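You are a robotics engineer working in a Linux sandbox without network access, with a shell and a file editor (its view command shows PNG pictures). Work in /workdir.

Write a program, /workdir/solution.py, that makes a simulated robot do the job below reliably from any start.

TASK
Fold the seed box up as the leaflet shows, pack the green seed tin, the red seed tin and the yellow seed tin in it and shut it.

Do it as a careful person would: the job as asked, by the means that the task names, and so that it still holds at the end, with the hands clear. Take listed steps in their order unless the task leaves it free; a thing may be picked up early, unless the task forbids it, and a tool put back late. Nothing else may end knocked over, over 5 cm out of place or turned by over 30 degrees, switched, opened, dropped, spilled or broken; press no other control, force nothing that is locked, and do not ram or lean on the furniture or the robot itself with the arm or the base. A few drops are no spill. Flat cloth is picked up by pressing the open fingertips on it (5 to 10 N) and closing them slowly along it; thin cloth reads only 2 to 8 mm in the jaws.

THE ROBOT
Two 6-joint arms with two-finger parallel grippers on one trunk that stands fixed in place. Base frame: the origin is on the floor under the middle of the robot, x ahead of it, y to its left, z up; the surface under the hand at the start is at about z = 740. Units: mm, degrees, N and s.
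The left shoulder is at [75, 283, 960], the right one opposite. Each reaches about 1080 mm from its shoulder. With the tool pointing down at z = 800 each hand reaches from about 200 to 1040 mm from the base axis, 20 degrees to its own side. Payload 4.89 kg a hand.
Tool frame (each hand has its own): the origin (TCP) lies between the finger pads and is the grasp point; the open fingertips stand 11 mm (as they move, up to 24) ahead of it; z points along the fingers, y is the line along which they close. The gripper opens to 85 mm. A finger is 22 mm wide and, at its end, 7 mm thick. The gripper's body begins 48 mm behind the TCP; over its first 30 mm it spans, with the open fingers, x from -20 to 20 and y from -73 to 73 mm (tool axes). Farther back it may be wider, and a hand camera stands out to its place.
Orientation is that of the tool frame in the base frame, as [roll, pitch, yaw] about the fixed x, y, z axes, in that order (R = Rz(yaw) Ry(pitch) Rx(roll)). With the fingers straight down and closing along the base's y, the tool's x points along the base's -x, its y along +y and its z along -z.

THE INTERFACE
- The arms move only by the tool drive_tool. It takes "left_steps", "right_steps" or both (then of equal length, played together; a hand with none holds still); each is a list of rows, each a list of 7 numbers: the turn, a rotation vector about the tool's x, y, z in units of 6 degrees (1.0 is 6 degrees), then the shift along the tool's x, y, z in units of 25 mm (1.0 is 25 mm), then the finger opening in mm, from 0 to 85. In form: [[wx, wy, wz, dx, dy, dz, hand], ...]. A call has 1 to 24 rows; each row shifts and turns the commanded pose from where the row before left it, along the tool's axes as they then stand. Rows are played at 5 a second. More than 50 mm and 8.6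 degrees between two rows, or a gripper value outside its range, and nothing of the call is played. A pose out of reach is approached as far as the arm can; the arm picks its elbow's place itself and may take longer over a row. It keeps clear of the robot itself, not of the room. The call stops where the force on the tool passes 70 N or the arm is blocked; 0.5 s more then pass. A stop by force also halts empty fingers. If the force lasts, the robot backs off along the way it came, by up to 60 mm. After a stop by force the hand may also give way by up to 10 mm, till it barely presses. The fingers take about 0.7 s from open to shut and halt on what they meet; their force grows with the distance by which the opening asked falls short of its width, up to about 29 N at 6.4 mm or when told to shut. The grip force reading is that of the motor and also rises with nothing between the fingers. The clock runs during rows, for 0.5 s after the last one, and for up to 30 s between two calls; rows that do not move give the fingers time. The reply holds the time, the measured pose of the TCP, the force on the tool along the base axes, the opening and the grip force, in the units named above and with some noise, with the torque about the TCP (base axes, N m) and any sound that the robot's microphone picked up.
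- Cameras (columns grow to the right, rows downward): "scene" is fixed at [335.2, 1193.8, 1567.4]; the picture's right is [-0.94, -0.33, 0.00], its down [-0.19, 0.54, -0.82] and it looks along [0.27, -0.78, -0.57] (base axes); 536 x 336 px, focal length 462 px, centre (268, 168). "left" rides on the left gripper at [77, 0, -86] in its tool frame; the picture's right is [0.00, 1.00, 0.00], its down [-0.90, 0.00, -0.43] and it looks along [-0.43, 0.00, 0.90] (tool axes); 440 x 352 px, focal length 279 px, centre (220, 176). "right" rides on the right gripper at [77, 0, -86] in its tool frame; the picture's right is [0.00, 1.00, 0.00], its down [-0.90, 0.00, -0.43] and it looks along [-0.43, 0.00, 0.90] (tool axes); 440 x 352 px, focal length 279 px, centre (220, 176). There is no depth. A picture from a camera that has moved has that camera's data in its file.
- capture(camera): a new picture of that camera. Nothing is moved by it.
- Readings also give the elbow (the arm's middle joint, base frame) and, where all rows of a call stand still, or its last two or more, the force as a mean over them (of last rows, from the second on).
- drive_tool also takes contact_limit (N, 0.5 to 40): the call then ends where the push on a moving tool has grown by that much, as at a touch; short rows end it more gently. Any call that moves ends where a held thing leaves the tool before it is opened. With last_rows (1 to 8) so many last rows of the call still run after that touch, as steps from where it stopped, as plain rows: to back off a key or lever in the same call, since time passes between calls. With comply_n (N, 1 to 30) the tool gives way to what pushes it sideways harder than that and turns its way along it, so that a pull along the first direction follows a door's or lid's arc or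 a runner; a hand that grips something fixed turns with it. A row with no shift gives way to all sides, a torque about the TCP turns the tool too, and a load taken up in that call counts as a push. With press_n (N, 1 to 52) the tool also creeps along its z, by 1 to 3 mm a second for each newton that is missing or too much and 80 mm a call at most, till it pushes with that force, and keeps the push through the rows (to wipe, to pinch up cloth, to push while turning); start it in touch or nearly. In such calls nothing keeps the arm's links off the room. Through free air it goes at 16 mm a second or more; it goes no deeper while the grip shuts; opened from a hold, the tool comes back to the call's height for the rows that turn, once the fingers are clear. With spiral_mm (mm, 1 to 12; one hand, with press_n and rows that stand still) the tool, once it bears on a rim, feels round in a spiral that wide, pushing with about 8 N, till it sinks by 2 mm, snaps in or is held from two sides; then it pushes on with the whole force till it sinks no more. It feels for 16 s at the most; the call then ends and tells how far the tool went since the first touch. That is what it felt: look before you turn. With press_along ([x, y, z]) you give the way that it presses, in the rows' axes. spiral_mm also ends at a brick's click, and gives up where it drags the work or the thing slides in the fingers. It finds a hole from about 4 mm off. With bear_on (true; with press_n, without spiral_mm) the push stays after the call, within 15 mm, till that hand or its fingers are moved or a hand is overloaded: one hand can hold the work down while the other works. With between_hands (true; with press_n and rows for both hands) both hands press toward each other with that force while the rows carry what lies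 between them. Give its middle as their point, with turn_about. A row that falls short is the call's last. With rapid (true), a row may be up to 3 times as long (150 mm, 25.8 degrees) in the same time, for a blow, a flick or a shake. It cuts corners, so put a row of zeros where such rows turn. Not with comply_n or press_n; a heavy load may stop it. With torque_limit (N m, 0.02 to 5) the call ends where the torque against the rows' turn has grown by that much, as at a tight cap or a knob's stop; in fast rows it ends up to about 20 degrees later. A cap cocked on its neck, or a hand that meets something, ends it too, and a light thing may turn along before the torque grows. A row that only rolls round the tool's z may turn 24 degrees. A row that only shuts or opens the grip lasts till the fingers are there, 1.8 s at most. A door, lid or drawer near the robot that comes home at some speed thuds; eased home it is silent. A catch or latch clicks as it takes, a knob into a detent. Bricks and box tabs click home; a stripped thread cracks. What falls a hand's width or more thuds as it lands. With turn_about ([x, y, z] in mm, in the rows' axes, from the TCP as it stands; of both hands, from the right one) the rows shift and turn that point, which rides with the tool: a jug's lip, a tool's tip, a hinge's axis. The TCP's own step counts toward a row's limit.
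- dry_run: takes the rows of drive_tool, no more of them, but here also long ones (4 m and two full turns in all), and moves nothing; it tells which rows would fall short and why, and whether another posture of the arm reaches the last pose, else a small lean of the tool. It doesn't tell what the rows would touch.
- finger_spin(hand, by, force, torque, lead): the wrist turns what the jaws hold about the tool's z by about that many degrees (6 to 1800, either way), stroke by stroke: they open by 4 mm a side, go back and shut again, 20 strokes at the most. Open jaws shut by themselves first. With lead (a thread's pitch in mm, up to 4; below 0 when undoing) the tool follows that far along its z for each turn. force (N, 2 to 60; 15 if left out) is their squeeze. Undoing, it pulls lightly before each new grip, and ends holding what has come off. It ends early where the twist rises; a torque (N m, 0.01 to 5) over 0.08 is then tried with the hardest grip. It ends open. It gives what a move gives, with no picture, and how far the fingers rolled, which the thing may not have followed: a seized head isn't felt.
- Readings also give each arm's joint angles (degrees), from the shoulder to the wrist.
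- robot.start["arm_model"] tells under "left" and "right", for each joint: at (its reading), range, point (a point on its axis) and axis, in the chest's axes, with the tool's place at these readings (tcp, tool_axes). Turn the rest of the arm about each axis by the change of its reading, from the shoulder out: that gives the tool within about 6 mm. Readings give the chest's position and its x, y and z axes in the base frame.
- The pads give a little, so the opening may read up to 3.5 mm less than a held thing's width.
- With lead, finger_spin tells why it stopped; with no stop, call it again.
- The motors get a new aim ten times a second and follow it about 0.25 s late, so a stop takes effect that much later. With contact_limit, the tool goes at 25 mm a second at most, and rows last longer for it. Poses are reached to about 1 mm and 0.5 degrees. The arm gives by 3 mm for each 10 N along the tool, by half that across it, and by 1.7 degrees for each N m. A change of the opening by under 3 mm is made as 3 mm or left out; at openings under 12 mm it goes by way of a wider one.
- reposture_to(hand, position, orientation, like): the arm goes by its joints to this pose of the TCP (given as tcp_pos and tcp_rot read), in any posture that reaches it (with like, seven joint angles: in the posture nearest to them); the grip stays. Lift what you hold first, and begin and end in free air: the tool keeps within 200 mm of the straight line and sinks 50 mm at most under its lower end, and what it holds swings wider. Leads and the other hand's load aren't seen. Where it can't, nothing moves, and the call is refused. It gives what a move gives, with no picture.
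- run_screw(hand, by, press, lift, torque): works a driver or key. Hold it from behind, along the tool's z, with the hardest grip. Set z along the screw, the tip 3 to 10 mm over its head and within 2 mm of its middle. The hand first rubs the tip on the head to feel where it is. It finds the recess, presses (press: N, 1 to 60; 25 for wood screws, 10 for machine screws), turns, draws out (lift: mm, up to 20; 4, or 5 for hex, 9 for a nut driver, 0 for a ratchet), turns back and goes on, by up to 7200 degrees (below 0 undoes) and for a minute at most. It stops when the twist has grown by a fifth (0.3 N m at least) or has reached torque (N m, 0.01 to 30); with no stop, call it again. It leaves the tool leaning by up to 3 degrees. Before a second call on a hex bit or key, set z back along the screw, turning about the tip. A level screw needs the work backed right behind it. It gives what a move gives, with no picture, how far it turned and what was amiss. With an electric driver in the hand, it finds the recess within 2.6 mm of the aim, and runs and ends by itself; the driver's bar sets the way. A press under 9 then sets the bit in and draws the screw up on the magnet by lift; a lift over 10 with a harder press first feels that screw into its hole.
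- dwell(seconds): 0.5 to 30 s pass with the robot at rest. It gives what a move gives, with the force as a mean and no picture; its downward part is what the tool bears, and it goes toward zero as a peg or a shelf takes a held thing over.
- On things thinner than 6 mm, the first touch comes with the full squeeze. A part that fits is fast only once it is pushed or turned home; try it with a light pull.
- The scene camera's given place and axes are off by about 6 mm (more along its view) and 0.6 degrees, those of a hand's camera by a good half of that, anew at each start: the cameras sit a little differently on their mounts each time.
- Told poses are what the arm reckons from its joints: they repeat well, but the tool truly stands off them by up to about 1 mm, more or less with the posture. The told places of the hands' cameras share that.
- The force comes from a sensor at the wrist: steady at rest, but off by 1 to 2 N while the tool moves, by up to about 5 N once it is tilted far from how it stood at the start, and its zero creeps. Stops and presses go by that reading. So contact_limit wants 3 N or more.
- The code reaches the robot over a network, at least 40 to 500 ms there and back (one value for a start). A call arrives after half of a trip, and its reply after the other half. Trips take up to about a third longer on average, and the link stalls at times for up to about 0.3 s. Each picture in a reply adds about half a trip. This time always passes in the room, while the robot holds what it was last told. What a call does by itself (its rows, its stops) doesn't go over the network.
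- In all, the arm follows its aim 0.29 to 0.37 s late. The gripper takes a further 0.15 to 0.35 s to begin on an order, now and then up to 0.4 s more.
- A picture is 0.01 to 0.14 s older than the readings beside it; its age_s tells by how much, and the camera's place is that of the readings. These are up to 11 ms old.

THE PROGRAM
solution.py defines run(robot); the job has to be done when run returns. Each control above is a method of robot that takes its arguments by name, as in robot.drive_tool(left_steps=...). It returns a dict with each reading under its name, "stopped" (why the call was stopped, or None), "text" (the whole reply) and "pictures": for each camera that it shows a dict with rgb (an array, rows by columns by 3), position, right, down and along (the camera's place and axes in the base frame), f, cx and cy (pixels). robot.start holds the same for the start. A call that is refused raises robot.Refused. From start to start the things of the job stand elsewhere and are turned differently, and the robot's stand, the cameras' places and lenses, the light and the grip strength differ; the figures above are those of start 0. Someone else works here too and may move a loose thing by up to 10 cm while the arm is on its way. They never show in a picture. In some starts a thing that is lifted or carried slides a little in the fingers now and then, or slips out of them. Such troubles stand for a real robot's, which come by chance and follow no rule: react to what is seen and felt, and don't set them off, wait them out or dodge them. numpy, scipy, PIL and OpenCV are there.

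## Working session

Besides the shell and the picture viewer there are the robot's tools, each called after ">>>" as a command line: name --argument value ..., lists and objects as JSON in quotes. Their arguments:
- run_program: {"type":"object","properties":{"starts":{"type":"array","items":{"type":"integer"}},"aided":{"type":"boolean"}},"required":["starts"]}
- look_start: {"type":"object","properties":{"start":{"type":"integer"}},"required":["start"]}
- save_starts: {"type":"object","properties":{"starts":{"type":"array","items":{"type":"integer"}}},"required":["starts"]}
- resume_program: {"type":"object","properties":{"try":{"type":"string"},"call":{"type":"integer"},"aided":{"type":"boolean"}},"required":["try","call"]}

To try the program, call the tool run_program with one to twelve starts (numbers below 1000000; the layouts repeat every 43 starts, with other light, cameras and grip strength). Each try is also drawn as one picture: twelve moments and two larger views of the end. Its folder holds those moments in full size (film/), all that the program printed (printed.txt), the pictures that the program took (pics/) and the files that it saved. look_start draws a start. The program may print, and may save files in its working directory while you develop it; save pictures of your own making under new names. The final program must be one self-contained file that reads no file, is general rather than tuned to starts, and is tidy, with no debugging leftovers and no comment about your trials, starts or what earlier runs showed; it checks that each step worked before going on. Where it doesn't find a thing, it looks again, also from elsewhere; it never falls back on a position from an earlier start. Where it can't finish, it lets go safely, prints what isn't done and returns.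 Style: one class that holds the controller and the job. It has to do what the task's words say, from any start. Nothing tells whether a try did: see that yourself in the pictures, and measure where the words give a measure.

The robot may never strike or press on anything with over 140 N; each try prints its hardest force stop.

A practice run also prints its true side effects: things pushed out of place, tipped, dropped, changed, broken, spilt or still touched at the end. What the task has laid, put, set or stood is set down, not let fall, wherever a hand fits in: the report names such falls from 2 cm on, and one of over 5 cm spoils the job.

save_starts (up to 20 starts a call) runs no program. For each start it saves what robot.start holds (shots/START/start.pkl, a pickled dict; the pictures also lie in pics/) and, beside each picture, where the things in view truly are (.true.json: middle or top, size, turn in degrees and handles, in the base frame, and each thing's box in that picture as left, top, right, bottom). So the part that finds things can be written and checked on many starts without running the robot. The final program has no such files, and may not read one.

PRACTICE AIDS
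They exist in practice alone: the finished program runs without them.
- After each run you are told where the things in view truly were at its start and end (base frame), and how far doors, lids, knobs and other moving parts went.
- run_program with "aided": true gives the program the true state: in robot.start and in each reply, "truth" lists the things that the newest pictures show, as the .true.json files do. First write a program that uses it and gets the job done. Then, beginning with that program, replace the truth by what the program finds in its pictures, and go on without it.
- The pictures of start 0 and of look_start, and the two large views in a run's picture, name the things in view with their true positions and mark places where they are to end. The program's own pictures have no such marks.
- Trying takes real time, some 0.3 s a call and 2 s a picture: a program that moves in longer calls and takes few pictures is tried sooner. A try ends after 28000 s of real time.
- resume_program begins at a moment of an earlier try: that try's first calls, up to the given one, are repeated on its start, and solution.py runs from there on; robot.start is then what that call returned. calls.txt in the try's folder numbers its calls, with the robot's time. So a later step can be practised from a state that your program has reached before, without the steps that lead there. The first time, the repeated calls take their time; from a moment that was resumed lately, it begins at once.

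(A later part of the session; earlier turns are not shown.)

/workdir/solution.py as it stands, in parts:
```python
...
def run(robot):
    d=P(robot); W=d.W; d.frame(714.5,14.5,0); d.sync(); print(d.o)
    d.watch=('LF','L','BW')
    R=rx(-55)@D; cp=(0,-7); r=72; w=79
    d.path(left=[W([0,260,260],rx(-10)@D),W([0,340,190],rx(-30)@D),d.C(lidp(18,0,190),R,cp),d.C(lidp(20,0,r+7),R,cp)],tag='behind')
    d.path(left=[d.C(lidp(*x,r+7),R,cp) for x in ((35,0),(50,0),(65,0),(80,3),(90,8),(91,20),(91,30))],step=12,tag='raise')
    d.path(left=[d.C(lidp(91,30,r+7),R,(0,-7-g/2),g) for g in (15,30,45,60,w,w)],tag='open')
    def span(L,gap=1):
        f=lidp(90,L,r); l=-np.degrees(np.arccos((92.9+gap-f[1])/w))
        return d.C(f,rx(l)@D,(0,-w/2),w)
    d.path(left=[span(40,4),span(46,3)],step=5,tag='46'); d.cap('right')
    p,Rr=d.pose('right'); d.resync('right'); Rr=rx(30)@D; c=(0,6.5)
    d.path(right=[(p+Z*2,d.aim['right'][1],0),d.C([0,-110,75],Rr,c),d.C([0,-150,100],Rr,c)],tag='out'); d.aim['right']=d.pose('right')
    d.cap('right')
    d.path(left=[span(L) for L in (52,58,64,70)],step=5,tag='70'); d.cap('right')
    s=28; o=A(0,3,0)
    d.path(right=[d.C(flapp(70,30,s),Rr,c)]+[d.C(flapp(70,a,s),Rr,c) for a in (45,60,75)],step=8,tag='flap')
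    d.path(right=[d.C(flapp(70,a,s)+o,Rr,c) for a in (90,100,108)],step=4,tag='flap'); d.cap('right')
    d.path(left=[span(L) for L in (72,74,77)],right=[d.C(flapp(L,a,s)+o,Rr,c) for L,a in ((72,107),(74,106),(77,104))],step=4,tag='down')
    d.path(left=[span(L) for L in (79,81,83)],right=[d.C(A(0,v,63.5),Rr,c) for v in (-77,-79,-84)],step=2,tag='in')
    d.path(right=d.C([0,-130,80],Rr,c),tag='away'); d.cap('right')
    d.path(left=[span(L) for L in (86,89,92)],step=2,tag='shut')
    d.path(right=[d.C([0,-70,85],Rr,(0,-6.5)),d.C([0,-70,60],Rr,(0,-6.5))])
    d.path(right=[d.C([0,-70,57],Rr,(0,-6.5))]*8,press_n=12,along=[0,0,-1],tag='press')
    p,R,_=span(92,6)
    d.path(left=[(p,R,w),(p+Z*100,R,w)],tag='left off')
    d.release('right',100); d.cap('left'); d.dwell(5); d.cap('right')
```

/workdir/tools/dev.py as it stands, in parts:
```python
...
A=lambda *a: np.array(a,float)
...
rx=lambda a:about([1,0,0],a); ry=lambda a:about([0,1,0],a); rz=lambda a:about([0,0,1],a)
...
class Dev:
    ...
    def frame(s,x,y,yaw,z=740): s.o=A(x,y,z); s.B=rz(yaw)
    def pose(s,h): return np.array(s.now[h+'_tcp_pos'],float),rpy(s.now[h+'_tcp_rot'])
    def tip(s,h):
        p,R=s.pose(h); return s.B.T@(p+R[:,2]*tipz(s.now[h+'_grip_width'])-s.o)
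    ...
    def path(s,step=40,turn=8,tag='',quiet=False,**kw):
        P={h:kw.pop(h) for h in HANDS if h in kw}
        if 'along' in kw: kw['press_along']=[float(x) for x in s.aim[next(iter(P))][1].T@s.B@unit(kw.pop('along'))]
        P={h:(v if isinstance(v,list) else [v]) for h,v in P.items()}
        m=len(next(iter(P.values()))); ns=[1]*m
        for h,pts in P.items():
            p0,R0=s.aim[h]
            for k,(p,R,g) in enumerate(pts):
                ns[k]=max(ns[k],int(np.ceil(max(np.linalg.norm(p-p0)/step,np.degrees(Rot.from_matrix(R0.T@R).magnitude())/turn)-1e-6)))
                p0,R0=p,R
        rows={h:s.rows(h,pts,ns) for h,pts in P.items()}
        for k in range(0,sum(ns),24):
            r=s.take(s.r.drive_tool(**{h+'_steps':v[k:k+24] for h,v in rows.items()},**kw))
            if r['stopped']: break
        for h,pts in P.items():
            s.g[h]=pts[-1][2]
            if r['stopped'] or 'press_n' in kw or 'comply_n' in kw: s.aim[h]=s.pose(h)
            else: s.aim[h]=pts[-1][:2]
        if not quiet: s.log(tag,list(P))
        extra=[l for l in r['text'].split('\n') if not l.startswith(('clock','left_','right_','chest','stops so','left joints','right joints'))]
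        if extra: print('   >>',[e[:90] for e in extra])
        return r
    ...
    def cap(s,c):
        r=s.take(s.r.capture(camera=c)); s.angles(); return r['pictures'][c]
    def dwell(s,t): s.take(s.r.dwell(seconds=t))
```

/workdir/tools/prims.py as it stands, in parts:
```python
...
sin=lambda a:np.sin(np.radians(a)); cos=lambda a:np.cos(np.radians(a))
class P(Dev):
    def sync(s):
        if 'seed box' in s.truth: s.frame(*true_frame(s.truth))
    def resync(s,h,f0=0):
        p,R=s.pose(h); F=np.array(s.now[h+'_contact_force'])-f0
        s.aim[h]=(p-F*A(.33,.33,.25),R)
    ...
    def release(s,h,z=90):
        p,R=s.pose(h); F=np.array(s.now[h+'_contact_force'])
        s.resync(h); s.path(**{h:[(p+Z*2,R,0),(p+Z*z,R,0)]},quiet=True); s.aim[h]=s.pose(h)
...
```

```bash
cd /workdir; for f in exp/e3.py exp/e4.py exp/e8.py exp/e9.py; do echo "#### $f"; cat $f; done; cat tools/geo.py tools/ortho.py tools/mont.py
```

```text
#### exp/e3.py
import sys; sys.path.insert(0,'/workdir/tools')
from prims import *
def run(robot):
    d=P(robot); W=d.W; d.watch=('LS','RS'); d.sync()
    RL=rx(-20)@D; RR=rx(20)@D
    d.path(left=W([30,40,120],RL),right=W([-165,-20,120],RR))
    d.hold('left',50,15,ry(10)@RL)
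    d.fold('right',(-96.5,0),(-1,0),51,RR,155)
    d.cap('right')
    d.release('left'); d.sync()
    d.path(left=W([150,30,120],RL))
    d.hold('right',-40,-20,ry(-15)@rx(25)@D)
    d.fold('left',(96.5,10),(1,0),51,RL,155)
    d.cap('left')
    d.watch=('LS','RS','LBE','RBE','LFE','RFE'); d.sync()
    d.ear('left',1,1,RL)
    d.ear('left',-1,1,RL)
    d.cap('left')
    d.release('right'); d.sync()
    d.path(right=W([-130,-130,100],RR))
    d.hold('left',0,40,rx(-25)@D); d.sync()
    d.ear('right',-1,-1,RR)
    d.ear('right',1,-1,RR)
    d.cap('right'); d.cap('scene')
    print(time.time()-d.t0)
#### exp/e4.py
import sys; sys.path.insert(0,'/workdir/tools')
from prims import *
def run(robot):
    d=P(robot); W=d.W; d.watch=('LS','RS','LFE','RFE'); d.cap('scene'); d.sync()
    RL=rx(-20)@D; RR=rx(20)@D
    d.hold('left',0,40,rx(-25)@D,30); d.sync()
    d.ear('right',-1,-1,RR,128)
    d.ear('right',1,-1,RR,128)
    R=rx(0)@D
    d.path(right=W([0,-208,80],R))
    d.cap('right'); d.sync(); d.watch=('LS','RS','LFE','RFE','FW','WT','IW')
    d.lift('right',(0,-91.6),(0,-1),108,R,(0,7),N=12,top=40)
    d.cap('right')
    c=A(0,-91.6,1.5); e=A(0,-1,0); r=92
    pt=lambda a:c+e*(r*cos(a)+1.5*sin(a))+Z*(r*sin(a)-1.5*cos(a))
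    for a in (55,70,85,95):
        d.path(right=d.C(pt(a),R,(0,7)),step=10,tag=f'fw {a}')
    d.cap('right'); d.cap('left')
    print(time.time()-d.t0)
#### exp/e8.py
import sys; sys.path.insert(0,'/workdir/tools')
from prims import *
def chain(th,wt,iw,s):
    d=lambda a:A(0,-cos(a),sin(a)); a=th+wt+iw
    return A(0,-91.6,1.5)+51*d(th)+7*d(th+wt)+s*d(a)+1.5*d(a-90)
def run(robot):
    d=P(robot); W=d.W; d.sync()
    d.watch=('LS','RS','LFE','RFE','FW','WT','IW')
    R=rz(90)@D
    s=d; h='right'; cp=(-11,0); c=A(0,-91.6,0); e=A(0,-1,0); L=108
    s.path(**{h:[s.C(c+e*(L+8)+Z*8,R,cp),s.C(c+e*(L+6)-Z*1.0,R,cp)]},tag='down')
    s.path(**{h:[s.C(c+e*(L-2)-Z*1.0,R,cp)]*7+[s.C(c+e*(L-2)+Z*(z-1),R,cp) for z in np.cumsum([.5,.7,1,1,1.5,1.5,2,2,2,2,2,2,2,2])]},press_n=12,along=-e,tag='edge')
    s.resync(h)
    s.path(right=[s.C([0,v,z],rx(l)@R,cp) for v,z,l in ((-180,34,0),(-168,44,5),(-150,51,12))],step=4,tag='push')
    for th in (30,50,70,85,95):
        s.path(right=s.C(chain(th,20,50,35),rx(15)@R,cp),step=5,tag=f'th {th}')
    d.cap('right'); d.sync()
    s.path(right=[s.C(chain(th,20,30,35),rx(15)@R,cp) for th in (80,60,40,20)],step=15,tag='back')
    w=60; R=rx(8)@D; cp=(0,w/2+7)
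    d.path(right=d.C([0,-175,70],R,cp,w),tag='turn')
    d.cap('right')
    d.path(right=[d.C(chain(th,20,45,35),R,cp,w) for th in (20,35,50,65,80,92)],step=8,tag='up')
    for wt,iw in ((35,55),(50,60)):
        d.path(right=d.C(chain(92,wt,iw,35),R,(0,w/2+3),w),step=5,tag=f'phi {wt+iw}')
    d.cap('right'); d.cap('left')
    for z,w in ((36,45),(28,36),(20,26),(15,18)):
        d.path(right=[d.C([0,-94,z],D,(0,-w/2),w)]*3,step=4,tag=f'roll {z} {w}')
    d.cap('left')
    d.path(right=[W([0,-88,12],D,0)]*6,tag='pinch')
    d.cap('right'); d.cap('left')
    d.path(right=[W([0,-88,12],D,40)]*4,tag='open')
    d.path(right=W([0,-88,100],D,40),tag='away')
    d.cap('right')
#### exp/e9.py
import sys; sys.path.insert(0,'/workdir/tools')
from prims import *
def run(robot):
    d=P(robot); W=d.W; d.frame(712,14.5,0)
    d.watch=('LS','RS','LFE','RFE','FW','WT','IW')
    d.resync('right'); d.g['right']=0
    d.path(right=[W([0,-77,21],D,34)]*4,tag='open'); d.resync('right')
    d.path(right=[W([0,-77,5],D,34)]*2,step=4,tag='down')
    d.cap('left')
    for w in (26,20,0,0):
        r=d.path(right=[W([0,-94+max(w,14)/2,5],D,max(w,14))[:2]+(w,)]*5,tag='close')
        print(r['right_grip_force'])
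    d.cap('right'); d.cap('left')
    p,R=d.aim['right']
    d.path(right=[(p,R,40)]*4,tag='open')
    d.path(right=W([0,-88,100],D,40),tag='away')
    d.cap('right')
import json, numpy as np, collections, sys
sys.path.insert(0,'/workdir/tools')
from ortho import *
acc=collections.defaultdict(list); poses={}
import os
for i in sorted(int(d) for d in os.listdir('shots')):
    seen={}
    for c in ('scene','left','right'):
        for x in json.load(open(f'/workdir/shots/{i}/pics/000_{c}.true.json'))['things']: seen[x['name']]=x
    b=seen['seed box']; o=np.array(b['centre'][:2])
    far=[n for n in ('seed box lid flap','seed box lid','seed box') if n in seen][0]
    near=[n for n in ('seed box inner wall','seed box front wall','seed box') if n in seen][0]
    d=np.array(seen[far]['centre'][:2])-np.array(seen[near]['centre'][:2]); yaw=np.arctan2(-d[0],d[1]) if far!=near else np.radians(b['yaw'])
    R=np.array([[np.cos(yaw),-np.sin(yaw)],[np.sin(yaw),np.cos(yaw)]])
    poses[i]=[*o,np.degrees(yaw)]
    for n,x in seen.items():
        if 'pivot' in x:
            acc[n].append(np.r_[(np.array(x['pivot'][:2])-o)@R,(np.array(x['centre'][:2])-o)@R])
for n in sorted(acc): print(n,len(acc[n]),np.round(np.mean(acc[n],0),2),np.round(np.std(acc[n],0),1))
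json.dump(poses,open('tmp/poses.json','w'))
ims=[]
for i in list(poses)[:20]:
    o=ortho(load(f'shots/{i}/pics/000_scene.png'),(0,0),0,(300,1300),(-600,800),0.28)
    cv2.putText(o,str(i),(3,15),0,0.5,(255,255,0))
    for x in range(400,1300,200): cv2.line(o,(0,int((1300-x)*.28)),(8,int((1300-x)*.28)),(255,0,0))
    cv2.line(o,(int(800*.28),0),(int(800*.28),400),(255,0,0))
    ims.append(o)
Image.fromarray(np.vstack([np.hstack(ims[k:k+4]) for k in range(0,20,4)])).save('tmp/m.png')
import json, numpy as np, cv2
from PIL import Image
def load(f):
    c=json.load(open(f.replace('.png','.json'))); c={k:np.array(v) for k,v in c.items()}
    c['rgb']=np.array(Image.open(f).convert('RGB')); return c
def proj(c,P):
    d=P-c['position']; z=d@c['along']
    return c['cx']+c['f']*(d@c['right'])/z, c['cy']+c['f']*(d@c['down'])/z, z
def ortho(c,org,yaw,ur,vr,s=2.0,z=743):
    # picture: columns along -v, rows along -u
    u=np.arange(ur[1],ur[0],-1/s); v=np.arange(vr[1],vr[0],-1/s)
    U,V=np.meshgrid(u,v,indexing='ij'); a=np.radians(yaw)
    P=np.stack([org[0]+U*np.cos(a)-V*np.sin(a),org[1]+U*np.sin(a)+V*np.cos(a),np.full_like(U,z)],-1)
    x,y,d=proj(c,P); x[d<1]=-99
    return cv2.remap(c['rgb'],(x-.5).astype('f4'),(y-.5).astype('f4'),cv2.INTER_CUBIC)
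import sys
from PIL import Image, ImageDraw
def mont(files, out, cols=3, scale=1.0, label=True):
    ims=[Image.open(f).convert('RGB') for f in files]
    ims=[i.resize((int(i.width*scale),int(i.height*scale)),Image.LANCZOS) for i in ims]
    w=max(i.width for i in ims);h=max(i.height for i in ims)
    rows=(len(ims)+cols-1)//cols
    M=Image.new('RGB',(w*cols,h*rows))
    for k,i in enumerate(ims):
        if label: ImageDraw.Draw(i).text((3,3),'/'.join(files[k].split('/')[-3:]),fill=(255,255,0))
        M.paste(i,((k%cols)*w,(k//cols)*h))
    M.save(out)
if __name__=='__main__':
    mont(sys.argv[4:],sys.argv[1],int(sys.argv[2]),float(sys.argv[3]))
```

```bash
cd /workdir; cat > exp/e16.py <<'E'
import sys; sys.path.insert(0,'/workdir/tools')
from prims import *
H=A(0,91.4,1.5); dd=lambda a:A(0,cos(a),sin(a))
def lidp(th,L,r): return H+51*dd(th)+r*dd(th+L)+1.5*dd(th+L-90)
def flapp(L,LF,s): return H+51*dd(90)+173.2*dd(90+L)+s*dd(90+L+LF)+1.5*dd(L+LF)
def pack(d):
    W=d.W
    B=lambda x,y,z:d.B.T@(A(x,y,740+z)-d.o)
    d.path(left=[W([0,260,260],rx(-10)@D),W([0,340,190],rx(-30)@D)],quiet=True)
    tins=[(604,-266,28,0),(945,-106,-3,-10),(936,-251,124,0)]
    for (x,y,yaw,tl),(u,v,t) in zip(tins,((0,50,0),(38,-24,90),(-38,-24,90))):
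        yaw=(yaw-t+90)%180-90+t
        R=d.B.T@rz(yaw)@ry(tl)@D; p=B(x,y,0); w=54
        C=lambda p,R,g=0:W(p,R,w)[:2]+(g,)
        d.path(right=[C(p+Z*90,R,80),C(p+Z*30,R,80),C(p+Z*5,R,80)],tag='at')
        r=d.path(right=[C(p+Z*5,R)]*5,tag='grip')
        R2=rz(t)@ry(tl)@D
        d.path(right=[C(p+Z*75,R),C([u,v,75],R2),C([u,v,14],R2)],tag='over')
        d.path(right=C([u,v,7.5],R2),step=4,tag='down')
        p,R=d.aim['right']
        d.path(right=[(p,R,63)]*4+[(p+Z*90,R,63)],tag='off')
    d.cap('right')
def run(robot):
    d=P(robot); W=d.W; d.frame(714.5,14.5,0); d.sync(); print(d.o)
    pack(d)
    Rr=rx(42)@D
    d.path(right=[d.C([0,-88,90],Rr,(0,-6.5)),d.C([0,-88,58],Rr,(0,-6.5))])
    d.path(right=[d.C([0,-88,56],Rr,(0,-6.5))]*6,press_n=15,along=[0,0,-1],bear_on=True,tag='hold')
    d.watch=('LF','L','BW')
    R=rx(-55)@D; cp=(0,-7); r=72; w=79
    d.path(left=[d.C(lidp(18,0,190),R,cp),d.C(lidp(20,0,r+7),R,cp)],tag='behind')
    d.path(left=[d.C(lidp(*x,r+7),R,cp) for x in ((35,0),(50,0),(65,0),(80,3),(90,8),(91,20),(91,30))],step=12,tag='raise')
    d.path(left=[d.C(lidp(91,30,r+7),R,(0,-7-g/2),g) for g in (15,30,45,60,w,w)],tag='open')
    def span(L,gap=1):
        f=lidp(90,L,r); l=-np.degrees(np.arccos((92.9+gap-f[1])/w))
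        return d.C(f,rx(l)@D,(0,-w/2),w)
    d.path(left=[span(40,4),span(46,3),span(52,2),span(58,2)],step=5,tag='58'); d.cap('right')
    p,_=d.pose('right'); d.resync('right'); c=(0,6.5)
    d.path(right=[(p+A(0,-1,5),d.aim['right'][1],0)]*2,tag='up'); d.resync('right'); Rr=rx(33)@D
    d.path(right=[d.C([0,-110,78],rx(42)@D,c),d.C([0,-150,100],Rr,c)],tag='out')
    d.path(left=[span(L) for L in (64,70)],step=5,tag='70'); d.cap('right')
    s=28; o=A(0,3,0)
    d.path(right=[d.C(flapp(70,30,s),Rr,c)]+[d.C(flapp(70,a,s),Rr,c) for a in (45,60,75)],step=8,tag='flap')
    d.path(right=[d.C(flapp(70,a,s)+o,Rr,c) for a in (90,100,108)],step=4,tag='flap'); d.cap('right')
    d.path(left=[span(L) for L in (72,74,77)],right=[d.C(flapp(L,a,s)+o,Rr,c) for L,a in ((72,107),(74,106),(77,104))],step=4,tag='down')
    d.path(left=[span(L) for L in (79,81,83)],right=[d.C(A(0,v,63.5),Rr,c) for v in (-77,-79,-84)],step=2,tag='in')
    d.path(right=d.C([0,-130,80],Rr,c),tag='away'); d.cap('right')
    d.path(left=[span(L) for L in (86,89,92)],step=2,tag='shut')
    d.path(right=[d.C([0,-70,85],Rr,(0,-6.5)),d.C([0,-70,60],Rr,(0,-6.5))])
    d.path(right=[d.C([0,-70,57],Rr,(0,-6.5))]*8,press_n=12,along=[0,0,-1],tag='press')
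    p,R,_=span(92)
    d.path(left=[(p+A(0,4,3),R,w),(p+A(0,10,100),R,w)],tag='left off')
    d.release('right',100); d.cap('left'); d.dwell(5); d.cap('right')
E
cp exp/e16.py solution.py
```

```text
(no output)
```

>>> resume_program --try "runs/023_start10" --call 131 --aided true

```text
start 10: the program ran to its end; ended at 366 s after 44 calls; force stops 0; side effects: seedbox lid is still touched; picture: runs/025_start10/film.png
truly, at the start (base frame, mm): seed box middle [707.0, 12.0, 741.0], turned 0.0 degrees; seed tin middle [604.0, -266.0, 749.0], turned 28.0 degrees; seed box inside top [707.0, 13.0, 743.0], turned 0.0 degrees; seed tin middle [945.0, -106.0, 749.0], turned -3.0 degrees; seed tin middle [936.0, -251.0, 749.0], turned 124.0 degrees; seed box left back ear middle [586.0, 129.0, 741.0], turned to 0.0 degrees (shut 90.0, open 0.0); seed box left lid wing middle [596.0, 245.0, 741.0], turned to 0.0 degrees (shut 90.0, open 0.0); seed box inner wall middle [706.0, -163.0, 741.0], turned to -0.0 degrees (shut 90.0, open 0.0); seed box wall top middle [707.0, -134.0, 741.0], turned to -0.0 degrees (shut 90.0, open 0.0); seed box left front ear middle [585.0, -105.0, 741.0], turned to -0.0 degrees (shut 90.0, open 0.0); seed box front wall middle [707.0, -106.0, 741.0], turned to -0.0 degrees (shut 90.0, open 0.0); seed box left side middle [585.0, 12.0, 741.0], turned to 0.0 degrees (shut 90.0, open 0.0); seed box back wall middle [708.0, 129.0, 741.0], turned to -0.0 degrees (shut 90.0, open 0.0); seed box lid middle [708.0, 241.0, 741.0], turned to 0.0 degrees (shut 90.0, open 0.0); seed box lid flap middle [709.0, 349.0, 741.0], turned to 0.0 degrees (shut 90.0, open 0.0); seed box right front ear middle [829.0, -106.0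, 741.0], turned to -0.0 degrees (shut 90.0, open 0.0)
truly, at the end (base frame, mm): seed box middle [738.0, -137.0, 741.0], turned 7.0 degrees; seed tin middle [731.0, -85.0, 752.0], turned 8.0 degrees; seed box inside top [738.0, -135.0, 743.0], turned 7.0 degrees; seed tin middle [945.0, -106.0, 749.0], turned -3.0 degrees; seed box lid middle [720.0, 0.0, 871.0], turned to 3.6 degrees (shut 90.0, open 0.0); seed box left lid wing middle [631.0, -29.0, 880.0], turned to 89.4 degrees (shut 90.0, open 0.0); seed box back wall middle [725.0, -36.0, 765.0], turned to 67.9 degrees (shut 90.0, open 0.0); seed box left back ear middle [659.0, -62.0, 767.0], turned to 97.4 degrees (shut 90.0, open 0.0); seed box right back ear middle [793.0, -40.0, 767.0], turned to 89.4 degrees (shut 90.0, open 0.0); seed box left side middle [642.0, -149.0, 767.0], turned to 89.2 degrees (shut 90.0, open 0.0); seed box right side middle [833.0, -125.0, 767.0], turned to 90.9 degrees (shut 90.0, open 0.0); seed box inner wall middle [749.0, -221.0, 768.0], turned to 95.0 degrees (shut 90.0, open 0.0); leaflet middle [1022.0, 178.0, 873.0], turned -97.0 degrees
truly, parts that move: seed box left back ear turns from 90 (shut) to 0 (open) degrees: 0 at the start, 0 to 172 on the way, 97.4 at the end; seed box left lid wing turns from 90 (shut) to 0 (open) degrees: 0 at the start, 0 to 92 on the way, 89.4 at the end; seed box inner wall turns from 90 (shut) to 0 (open) degrees: -0 at the start, -0 to 95 on the way, 95 at the end; seed box wall top turns from 90 (shut) to 0 (open) degrees: -0 at the start, -0 to 84.2 on the way, 84.2 at the end; seed box left front ear turns from 90 (shut) to 0 (open) degrees: -0 at the start, -0 to -0 on the way, -0 at the end; seed box front wall turns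 from 90 (shut) to 0 (open) degrees: -0 at the start, -0 to 89.5 on the way, 89.5 at the end; seed box left side turns from 90 (shut) to 0 (open) degrees: 0 at the start, 0 to 89.3 on the way, 89.2 at the end; seed box back wall turns from 90 (shut) to 0 (open) degrees: -0 at the start, -0.2 to 90.3 on the way, 67.9 at the end
[727.0, -36.0, 741.0], 9.0, 0) BW=90 LBE=97 LLW=90 LS=89 L=7 LF=48 RBE=90 RLW=103 RS=91
 335.6 up |l F[0.3 4.4 2.5] |r tip[66.2 34.6 21.9] err[-1.  -0.1 -0.5] F[-2.3 -1.9 -2.5] w0.0 [727.0, -37.0, 741.0] 8.0 t0 BW=90.3 L=6.4 LF=47.6
 338.7 out |l F[ 1.1  1.3 -0.4] |r tip[  -1.4 -154.6   95.1] err[-1.4  0.8 -1.4] F[-1.3  0.1 -0.4] w0.0 [735.0, -101.0, 741.0] 8.0 t0 BW=67.4 L=3.2 LF=47.6
 340.0 70 |l tip[-1.6 59.4 61. ] err[-1.6  0.3  0.9] F[ 0.4  0.7 -0.1] w79.4 |r F[-0.9  0.1 -0.7] [737.0, -126.0, 742.0] 8.0 t0 BW=62.1 L=2.8 LF=47.6
       ([737.0, -127.0, 741.0], 8.0, 0) BW=62 FW=90 IW=95 LBE=97 LLW=90 LS=89 L=3 LF=48 RBE=89 RLW=103 WT=84
 343.0 flap |l F[0.5 0.5 0.1] |r tip[ -0.6 -93.6  84.8] err[-0.7  0.4 -1.4] F[-2.5  0.2 -0.5] w0.0 [737.0, -128.0, 741.0] 8.0 t0 BW=61.9 L=2.5 LF=47.6
 345.2 flap |l F[ 0.7  0.4 -0.1] |r tip[ -0.6 -75.4  78.4] err[-0.6  0.8 -1.9] F[-3.1  0.2 -0.3] w0.0 [737.0, -129.0, 741.0] 8.0 t0 BW=61.7 L=2.4 LF=47.6
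       ([737.0, -129.0, 741.0], 8.0, 0) BW=62 LBE=97 LLW=90 LS=89 L=2 LF=48 RBE=89 RLW=103 RS=91
 347.5 down |l tip[-0.7 57.9 55.3] err[-0.7  0.1  0.9] F[0.6 2.2 0.6] w79.4 |r tip[ -0.6 -79.9  58.5] err[-0.7  0.9 -1.4] F[-1.9 -0.3 -0.1] w0.0 [738.0, -136.0, 741.0] 7.0 t0 BW=60.4 L=2.2 LF=47.6
 349.3 in |l tip[-1.3 57.3 49.8] err[-1.3  0.3  1. ] F[1.  1.4 0.6] w79.4 |r tip[ -0.9 -88.7  58.3] err[-0.9  0.7 -1.7] F[-2.5 -0.2 -0.2] w0.0 [738.0, -136.0, 741.0] 7.0 t0 BW=61.1 L=2.2 LF=47.6
 350.5 away |l F[0.7 1.9 0.3] |r tip[  -1.2 -134.4   74.3] err[-1.4  1.  -2.2] F[-2.4  0.5 -0.9] w0.0 [738.0, -136.0, 741.0] 7.0 t0 BW=61.1 L=2.2 LF=47.6
       ([738.0, -136.0, 741.0], 7.0, 0) BW=61 IW=95 LBE=97 LLW=90 LS=89 L=2 LF=48 RBE=89 RLW=103 RS=91
 352.6 shut |l tip[-1.1 57.2 39.8] err[-1.1  0.6  1.3] F[0.8 0.9 0.6] w79.4 |r F[-2.   0.6 -0.8] [738.0, -136.0, 741.0] 7.0 t0 BW=60.3 L=2.2 LF=47.6
 354.1  |l F[0.5 1.3 0.3] |r tip[ -1.1 -63.4  62.1] err[-1.2  1.1 -1.5] F[-1.2 -0.3 -0.5] w0.0 [738.0, -136.0, 741.0] 7.0 t0 BW=60.3 L=2.2 LF=47.6
 356.6 press |l F[0.5 1.2 0.6] |r tip[ -0.8 -63.4  21.5] err[0. 0. 0.] F[-3.   0.2  5.3] w0.0 [738.0, -137.0, 741.0] 7.0 t0 BW=60.4 L=2.2 LF=47.6
 358.1 left off |l tip[ -1.1  67.1 140.6] err[-1.2  0.5  2.1] F[ 0.4  1.4 -0.6] w79.4 |r F[-2.1  0.1  5.4] [738.0, -137.0, 741.0] 7.0 t0 BW=67.5 L=4.0 LF=47.3
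       ([738.0, -137.0, 741.0], 7.0, 0) BW=68 IW=95 LBE=97 LLW=90 LS=89 L=4 LF=47 RBE=89 RLW=103 RS=91
       ([738.0, -137.0, 741.0], 7.0, 0) BW=68 LBE=97 LLW=89 LS=89 L=4 LF=47 RBE=89 RLW=103 RS=91
```

```bash
cd /workdir; head -30 runs/025_start10/printed.txt | cut -c1-200
```

```text
[714.3  14.4 740. ]
 279.8 at |l F[ 0.6  0.9 -0.5] |r tip[-112.5 -279.3   12. ] err[-0.1  0.2 -0.3] F[-1.4  0.6 -0.9] w80.0 
 282.1 grip |l F[ 0.9  0.9 -0.6] |r tip[-112.4 -279.2    4.9] err[-0.1  0.3 -0.1] F[-0.4  0.  -0.1] w54.1 
 285.5 over |l F[1.2 0.4 0.4] |r tip[ 0.1 50.4 14.2] err[-0.   0.3  0.2] F[-0.8  0.  -0.3] w53.8 
 286.7 down |l F[1.2 0.4 0.3] |r tip[ 0.3 50.8  7.9] err[0.2 0.7 0.4] F[-1.3 -0.4 -0.3] w53.8 
 289.3 off |l F[1.2 0.4 0.3] |r tip[-0.  50.8 99.8] err[-0.1  0.7  0.4] F[-0.  -0.2 -0.6] w62.7 
 294.6 at |l F[0.  0.4 0. ] |r tip[156.1 -72.8  44.1] err[-75.7  48.3  32. ] F[-0.2 -0.3 -0.5] w80.0 
 297.1 grip |l F[ 0.1  0.8 -0.1] |r tip[154.8 -71.9  33.3] err[-75.6  48.3  32.1] F[-0.6 -0.3 -0.4] w0.0 
 300.1 over |l F[1.  0.2 0.5] |r tip[130.7  86.9  93.5] err[ 91.1 112.3  83.5] F[-1.4 -0.5 -0.1] w0.0 
   >> ['right hand out of reach, approached as far as the arm can: row 11 (row 11: joint 3 at its ']
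 301.3 down |l F[1.1 0.5 0.5] |r tip[130.   86.4  86.8] err[ 90.4 111.8  83.3] F[-0.7  0.1  0.8] w0.0 
 303.9 off |l F[ 0.7  1.3 -0.3] |r tip[129.4  85.9 112.5] err[ 90.1 111.8  13.1] F[-0.7  0.6  0.6] w63.4 
   >> ['right hand out of reach, approached as far as the arm can: row 5 (row 5: joint 3 at its en']
 307.0 at |l F[1.5 1.2 0.2] |r tip[ 164.4 -219.6   42.2] err[-55.   48.2  29.9] F[-0.5 -0.4  0.4] w80.0 
 309.7 grip |l F[1.2 1.2 0.2] |r tip[ 164.1 -220.2   31.2] err[-55.   48.3  30. ] F[-0.5 -0.1  0.5] w0.0 
 313.6 over |l F[0.9 1.1 0.9] |r tip[ 64.8 112.2  83.8] err[103.2 137.6  73.6] F[-0.  -0.2  0.4] w0.0 
   >> ['right hand out of reach, approached as far as the arm can: row 11 (row 11: joint 3 at its ']
 314.9 down |l F[1.  0.8 0.7] |r tip[ 63.8 111.8  77.9] err[102.1 137.2  74.2] F[-1.   0.5  0.2] w0.0 
 317.5 off |l F[1.5 1.2 0.6] |r tip[ 63.4 112.1 102.9] err[101.6 137.2   3.4] F[0.2 0.1 0.2] w62.7 
   >> ['right hand out of reach, approached as far as the arm can: row 5 (row 5: joint 3 at its en']
       ([714.0, 14.0, 741.0], 0.0, 0) BW=35 LBE=97 LLW=90 LS=89 L=-1 LF=48 RBE=95 RLW=103 RS=91
 321.6  |l F[0.  1.3 0. ] |r tip[67.8 40.1 70. ] err[ 60.2 126.3   8.6] F[-2.4  0.4 -0.4] w0.0 
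 323.6 hold |l F[ 0.   1.1 -0.2] |r tip[66.8 37.8 32. ] err[0. 0. 0.] F[-2.3  0.9  0. ] w0.0 
 325.8 behind |l tip[ -1.5 217.5  39.7] err[-1.5 -0.6  1. ] F[2.5 1.1 0.5] w0.0 |r F[-2.2  0.6 -0.3] [714.0, 12.0, 741.0] 0.0 t0 BW=40.5 L=0.5 LF=47.6
 330.5 raise |l tip[ -1.3  55.  116.4] err[-1.3 -0.1  1.2] F[2.  1.7 1.2] w0.0 |r F[-2.9 -0.4 -0.5] [715.0, -27.0, 741.0] 1.0 t0 BW=86.8 L=4.8 LF=47.6
 332.5 open |l tip[-1.2 78.4 84.6] err[-1.2  0.5  1.6] F[2.6 1.3 0.3] w79.4 |r F[-2.6  0.1 -0.2] [715.0, -27.0, 741.0] 1.0 t0 BW=86.8 L=5.0 LF=47.6
 334.3 58 |l tip[-0.5 64.8 72.2] err[-0.6  1.3  2.8] F[0.6 4.9 2.9] w81.6 |r F[-1.9 -2.5 -0.6] [727.0, -36.0, 741.0] 9.0 t0 BW=90.3 L=7.5 LF=47.6
       ([727.0, -36.0, 741.0], 9.0, 0) BW=90 LBE=97 LLW=90 LS=89 L=7 LF=48 RBE=90 RLW=103 RS=91
 335.6 up |l F[0.3 4.4 2.5] |r tip[66.2 34.6 21.9] err[-1.  -0.1 -0.5] F[-2.3 -1.9 -2.5] w0.0 [727.0, -37.0, 741.0] 8.0 t0 BW=90.3 L=6.4 LF=47.6
 338.7 out |l F[ 1.1  1.3 -0.4] |r tip[  -1.4 -154.6   95.1] err[-1.4  0.8 -1.4] F[-1.3  0.1 -0.4] w0.0 [735.0, -101.0, 741.0] 8.0 t0 BW=67.4 L=3.2 LF=47.6
```

View /workdir/runs/025_start10/film.png

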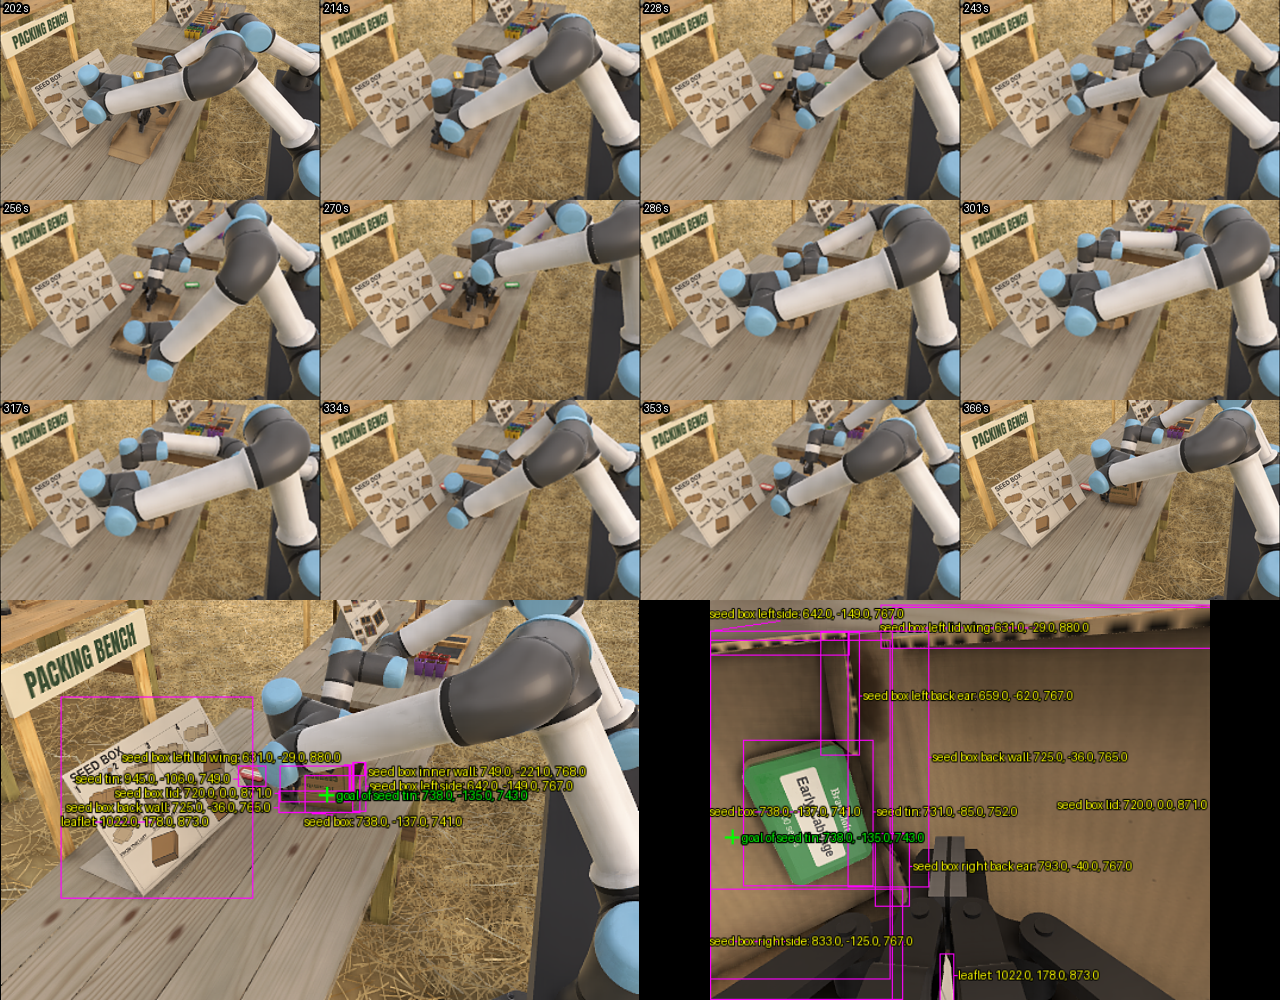

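```bash
cd /workdir; python3 - <<'E'
s=open('tools/dev.py').read()
s=s.replace("if r['stopped'] or 'press_n' in kw or 'comply_n' in kw: s.aim[h]=s.pose(h)","if r['stopped'] or 'press_n' in kw or 'comply_n' in kw or 'out of reach' in r['text']: s.aim[h]=s.pose(h)")
open('tools/dev.py','w').write(s)
s=open('exp/e16.py').read()
s=s.replace("""    tins=[(604,-266,28,0),(945,-106,-3,-10),(936,-251,124,0)]
""","""    R=rz(20)@ry(-22)@D
    d.path(right=[W(B(850,-106,110),R),W(B(945,-106,50),R),W(B(945,-106,24),R)])
    d.path(right=[W(B(945,-106,22),R)]*5,press_n=8,along=[0,0,-1],tag='on tin')
    t=d.tip('right')
    d.path(right=W(t+A(-80,-45,0),R),step=10,press_n=8,along=[0,0,-1],tag='drag'); d.release('right',100); d.cap('right')
    far=min(d.tins,key=lambda x:np.hypot(x['centre'][0]-865,x['centre'][1]+150)); print(far['centre'],far['yaw'])
    tins=[(604,-266,28,0),(*far['centre'][:2],far['yaw'],0),(936,-251,124,0)]
""").replace("C(p+Z*90,R,80)","C(p+Z*70,R,80)")
open('exp/e16.py','w').write(s)
E
cp exp/e16.py solution.py
```

```text
(no output)
```

>>> resume_program --try "runs/023_start10" --call 131 --aided true

```text
start 10: the program ran to its end; ended at 375 s after 49 calls; force stops 0; side effects: seedbox lid is still touched; picture: runs/026_start10/film.png
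truly, at the start (base frame, mm): seed box middle [707.0, 12.0, 741.0], turned 0.0 degrees; seed tin middle [604.0, -266.0, 749.0], turned 28.0 degrees; seed box inside top [707.0, 13.0, 743.0], turned 0.0 degrees; seed tin middle [945.0, -106.0, 749.0], turned -3.0 degrees; seed tin middle [936.0, -251.0, 749.0], turned 124.0 degrees; seed box left back ear middle [586.0, 129.0, 741.0], turned to 0.0 degrees (shut 90.0, open 0.0); seed box left lid wing middle [596.0, 245.0, 741.0], turned to 0.0 degrees (shut 90.0, open 0.0); seed box inner wall middle [706.0, -163.0, 741.0], turned to -0.0 degrees (shut 90.0, open 0.0); seed box wall top middle [707.0, -134.0, 741.0], turned to -0.0 degrees (shut 90.0, open 0.0); seed box left front ear middle [585.0, -105.0, 741.0], turned to -0.0 degrees (shut 90.0, open 0.0); seed box front wall middle [707.0, -106.0, 741.0], turned to -0.0 degrees (shut 90.0, open 0.0); seed box left side middle [585.0, 12.0, 741.0], turned to 0.0 degrees (shut 90.0, open 0.0); seed box back wall middle [708.0, 129.0, 741.0], turned to -0.0 degrees (shut 90.0, open 0.0); seed box lid middle [708.0, 241.0, 741.0], turned to 0.0 degrees (shut 90.0, open 0.0); seed box lid flap middle [709.0, 349.0, 741.0], turned to 0.0 degrees (shut 90.0, open 0.0); seed box right front ear middle [829.0, -106.0, 741.0], turned to -0.0 degrees (shut 90.0, open 0.0)
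truly, at the end (base frame, mm): seed box middle [714.0, 36.0, 741.0], turned 1.0 degrees; seed tin middle [714.0, 65.0, 752.0], turned 1.0 degrees; seed box inside top [714.0, 38.0, 743.0], turned 1.0 degrees; seed tin middle [753.0, -4.0, 752.0], turned -89.0 degrees; seed tin middle [676.0, -5.0, 752.0], turned 91.0 degrees; seed box lid middle [713.0, 80.0, 854.0], turned to 57.3 degrees (shut 90.0, open 0.0); seed box lid flap middle [715.0, -1.0, 913.0], turned to 55.3 degrees (shut 90.0, open 0.0); seed box right lid wing middle [801.0, 65.0, 843.0], turned to 102.3 degrees (shut 90.0, open 0.0); seed box left lid wing middle [622.0, 62.0, 842.0], turned to 89.4 degrees (shut 90.0, open 0.0); seed box back wall middle [713.0, 134.0, 766.0], turned to 76.5 degrees (shut 90.0, open 0.0); seed box wall top middle [716.0, -52.0, 792.0], turned to 93.8 degrees (shut 90.0, open 0.0); seed box left back ear middle [645.0, 124.0, 767.0], turned to 89.3 degrees (shut 90.0, open 0.0); seed box left side middle [618.0, 35.0, 767.0], turned to 89.8 degrees (shut 90.0, open 0.0); seed box right side middle [810.0, 38.0, 767.0], turned to 90.9 degrees (shut 90.0, open 0.0); seed box front wall middle [716.0, -55.0, 767.0], turned to 89.5 degrees (shut 90.0, open 0.0); seed box inner wall middle [715.0, -48.0, 767.0], turned to 85.4 degrees (shut 90.0, open 0.0)
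truly, parts that move: seed box left back ear turns from 90 (shut) to 0 (open) degrees: 0 at the start, 0 to 101.5 on the way, 89.3 at the end; seed box left lid wing turns from 90 (shut) to 0 (open) degrees: 0 at the start, 0 to 89.5 on the way, 89.4 at the end; seed box inner wall turns from 90 (shut) to 0 (open) degrees: -0 at the start, -0 to 95 on the way, 85.4 at the end; seed box wall top turns from 90 (shut) to 0 (open) degrees: -0 at the start, -0 to 95.1 on the way, 93.8 at the end; seed box left front ear turns from 90 (shut) to 0 (open) degrees: -0 at the start, -0 to 89.6 on the way, 89.6 at the end; seed box front wall turns from 90 (shut) to 0 (open) degrees: -0 at the start, -0 to 89.5 on the way, 89.5 at the end; seed box left side turns from 90 (shut) to 0 (open) degrees: 0 at the start, 0 to 89.8 on the way, 89.8 at the end; seed box back wall turns from 90 (shut) to 0 (open) degrees: -0 at the start, -0 to 90.8 on the way, 76.5 at the end
  56.7] err[-3.   0.5 -3.4] F[-2.4 -0.2  0. ] w0.0 [714.0, 14.0, 741.0] 0.0 t0 BW=90.8 L=54.5 LF=47.6
 346.6 out |l F[1.6 2.4 1.8] |r tip[  -0.8 -155.2   97. ] err[-0.9  0.3  0.6] F[-1.3  1.2 -0.6] w0.0 [715.0, 14.0, 741.0] 0.0 t0 BW=90.8 L=54.4 LF=47.6
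 347.9 70 |l tip[-0.8 59.5 61.4] err[-0.9  0.5  1.3] F[1.2 1.2 2.2] w79.4 |r F[-1.4  1.1 -0.5] [714.0, 13.0, 741.0] 0.0 t0 BW=90.7 L=66.1 LF=47.6
       ([714.0, 13.0, 741.0], 0.0, 0) BW=91 FW=90 IW=95 LBE=101 LLW=90 LS=89 L=66 LF=48 RBE=98 RLW=103 WT=84
 350.9 flap |l F[0.4 2.2 0.5] |r tip[ -0.4 -94.8  86.8] err[-0.5 -0.7  0.7] F[-0.8 -2.3  0.4] w0.0 [714.0, 15.0, 741.0] 0.0 t0 BW=88.0 L=70.2 LF=71.3
 352.9 flap |l F[0.4 4.5 0.6] |r tip[ -0.6 -78.2  79.6] err[-0.7 -1.8 -0.6] F[-2.3 -3.9  1. ] w0.0 [714.0, 15.0, 741.0] 0.0 t0 BW=87.2 L=70.6 LF=100.4
       ([714.0, 15.0, 741.0], 0.0, 0) BW=87 FW=90 IW=95 LBE=101 LFE=90 LLW=90 L=71 LF=100 RBE=95 RLW=103 WT=84
 355.2 down |l tip[-0.5 59.  57.5] err[-0.6  1.2  2.9] F[0.9 4.2 1.9] w80.0 |r tip[ -0.5 -82.1  60. ] err[-0.6 -1.3  0.2] F[-2.4 -2.8  0.4] w0.0 [714.0, 15.0, 741.0] 0.0 t0 BW=87.3 L=77.2 LF=99.0
 357.0 in |l tip[-0.2 58.3 55.3] err[-0.2  1.2  5.8] F[-1.6  3.1  9.4] w81.3 |r tip[ -0.6 -90.3  60.1] err[-0.8 -0.8  0.2] F[-1.7  0.  -0.8] w0.0 [715.0, 15.0, 741.0] 0.0 t0 BW=87.0 L=78.9 LF=90.0
 358.1 away |l F[0.8 4.1 8.1] |r tip[  -1.3 -135.9   76.5] err[-1.4 -0.4 -0. ] F[-2.4 -0.4 -1.4] w0.0 [715.0, 15.0, 741.0] 0.0 t0 BW=86.7 L=79.3 LF=89.6
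       ([715.0, 15.0, 741.0], 0.0, 0) BW=87 FW=89 IW=95 LBE=93 LFE=90 LLW=90 L=79 LF=90 RBE=95 RLW=103 WT=84
 361.1 shut |l tip[ 0.2 57.3 54.4] err[ 0.2  0.1 13.4] F[-5.6  2.4 22.3] w85.8 |r F[-2.7 -0.3 -1.4] [715.0, 15.0, 741.0] 0.0 t0 BW=86.2 L=79.8 LF=88.9
 362.5  |l F[ 0.5  9.  19.6] |r tip[  1.9 -73.8  81.6] err[ 1.6 -9.4 18. ] F[ -8.2 -25.3  35.5] w0.0 [717.0, 19.0, 741.0] 1.0 t0 BW=86.1 L=80.3 LF=88.9
 364.9 press |l F[-1.5 12.7 21.1] |r tip[  1.9 -73.2  81.7] err[0. 0. 0.] F[ -1.6 -23.3  11.6] w0.0 [717.0, 20.0, 741.0] 1.0 t0 BW=86.1 L=80.3 LF=89.0
 366.9 left off |l tip[ -0.4  71.1 140.4] err[0. 0. 0.] F[-0.1  4.1 -0.2] w80.3 |r F[-2.4 -2.2 -1.1] [714.0, 61.0, 786.0] 1.0 t30 BW=86.3 L=80.1 LF=89.1
   >> ['stopped in row 4 (left hand): the held thing left the tool; the commanded pose is now the ']
       ([714.0, 36.0, 741.0], 1.0, 0) BW=76 FW=90 LBE=89 LLW=89 LS=90 L=57 LF=55 RBE=89 RLW=102 RS=91 WT=95
       ([714.0, 36.0, 741.0], 1.0, 0) BW=76 FW=90 LBE=89 LLW=89 LS=90 L=57 LF=55 RBE=89 RLW=102 RS=91 WT=94
```

```bash
cd /workdir; head -34 runs/026_start10/printed.txt | cut -c1-200 | tail -12; python3 tools/mont.py tmp/m.png 3 1 $(ls runs/026_start10/pics/*.png | tail -6)
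```

```text
 330.1  |l F[ 0.6  1.  -0.2] |r tip[  0.  -83.5  64.2] err[ 0.1 -0.3  2. ] F[-1.8 -0.3  0.3] w0.0 
 332.1 hold |l F[1.2 0.7 0.1] |r tip[  0.5 -83.5  55.1] err[0. 0. 0.] F[-6.4  0.4 14.3] w0.0 
 335.1 behind |l tip[ -1.6 217.6  40.4] err[-1.7 -0.4  1.6] F[ 1.7  1.2 -0.1] w0.0 |r F[-5.6  1.1 14.3] [714.0, 14.0, 741.0] 0.0 t0 BW=40.8 L=0.5 LF=47.6
 339.9 raise |l tip[ -1.3  56.6 116.8] err[-1.4  1.5  1.5] F[3.6 3.4 2.2] w0.0 |r F[-5.8  0.  14.2] [714.0, 14.0, 741.0] 0.0 t0 BW=90.7 L=28.5 LF=47.6
 341.9 open |l tip[-1.  79.2 84.7] err[-1.1  1.3  1.6] F[2.3 2.  1.9] w79.4 |r F[-5.9 -0.1 14.1] [714.0, 14.0, 741.0] 0.0 t0 BW=90.8 L=28.4
 343.7 58 |l tip[-1.1 64.2 70.5] err[-1.1  1.3  2. ] F[1.3 3.3 0.6] w78.7 |r F[-6.1  0.5 14. ] [714.0, 14.0, 741.0] 0.0 t0 BW=90.8 L=54.3 LF=47.6
       ([714.0, 14.0, 741.0], 0.0, 0) BW=91 FW=90 IW=95 LBE=101 LFE=90 LLW=90 L=54 LF=48 RBE=98 RLW=103 WT=84
 345.0 up |l F[0.9 2.6 0.8] |r tip[ -2.2 -84.2  56.7] err[-3.   0.5 -3.4] F[-2.4 -0.2  0. ] w0.0 [714.0, 14.0, 741.0] 0.0 t0 BW=90.8 L=54.5 LF=47.6
 346.6 out |l F[1.6 2.4 1.8] |r tip[  -0.8 -155.2   97. ] err[-0.9  0.3  0.6] F[-1.3  1.2 -0.6] w0.0 [715.0, 14.0, 741.0] 0.0 t0 BW=90.8 L=54.4 LF=47.6
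 347.9 70 |l tip[-0.8 59.5 61.4] err[-0.9  0.5  1.3] F[1.2 1.2 2.2] w79.4 |r F[-1.4  1.1 -0.5] [714.0, 13.0, 741.0] 0.0 t0 BW=90.7 L=66.1 LF=47.6
       ([714.0, 13.0, 741.0], 0.0, 0) BW=91 FW=90 IW=95 LBE=101 LLW=90 LS=89 L=66 LF=48 RBE=98 RLW=103 WT=84
 350.9 flap |l F[0.4 2.2 0.5] |r tip[ -0.4 -94.8  86.8] err[-0.5 -0.7  0.7] F[-0.8 -2.3  0.4] w0.0 [714.0, 15.0, 741.0] 0.0 t0 BW=88.0 L=70.2 LF=71.3
```

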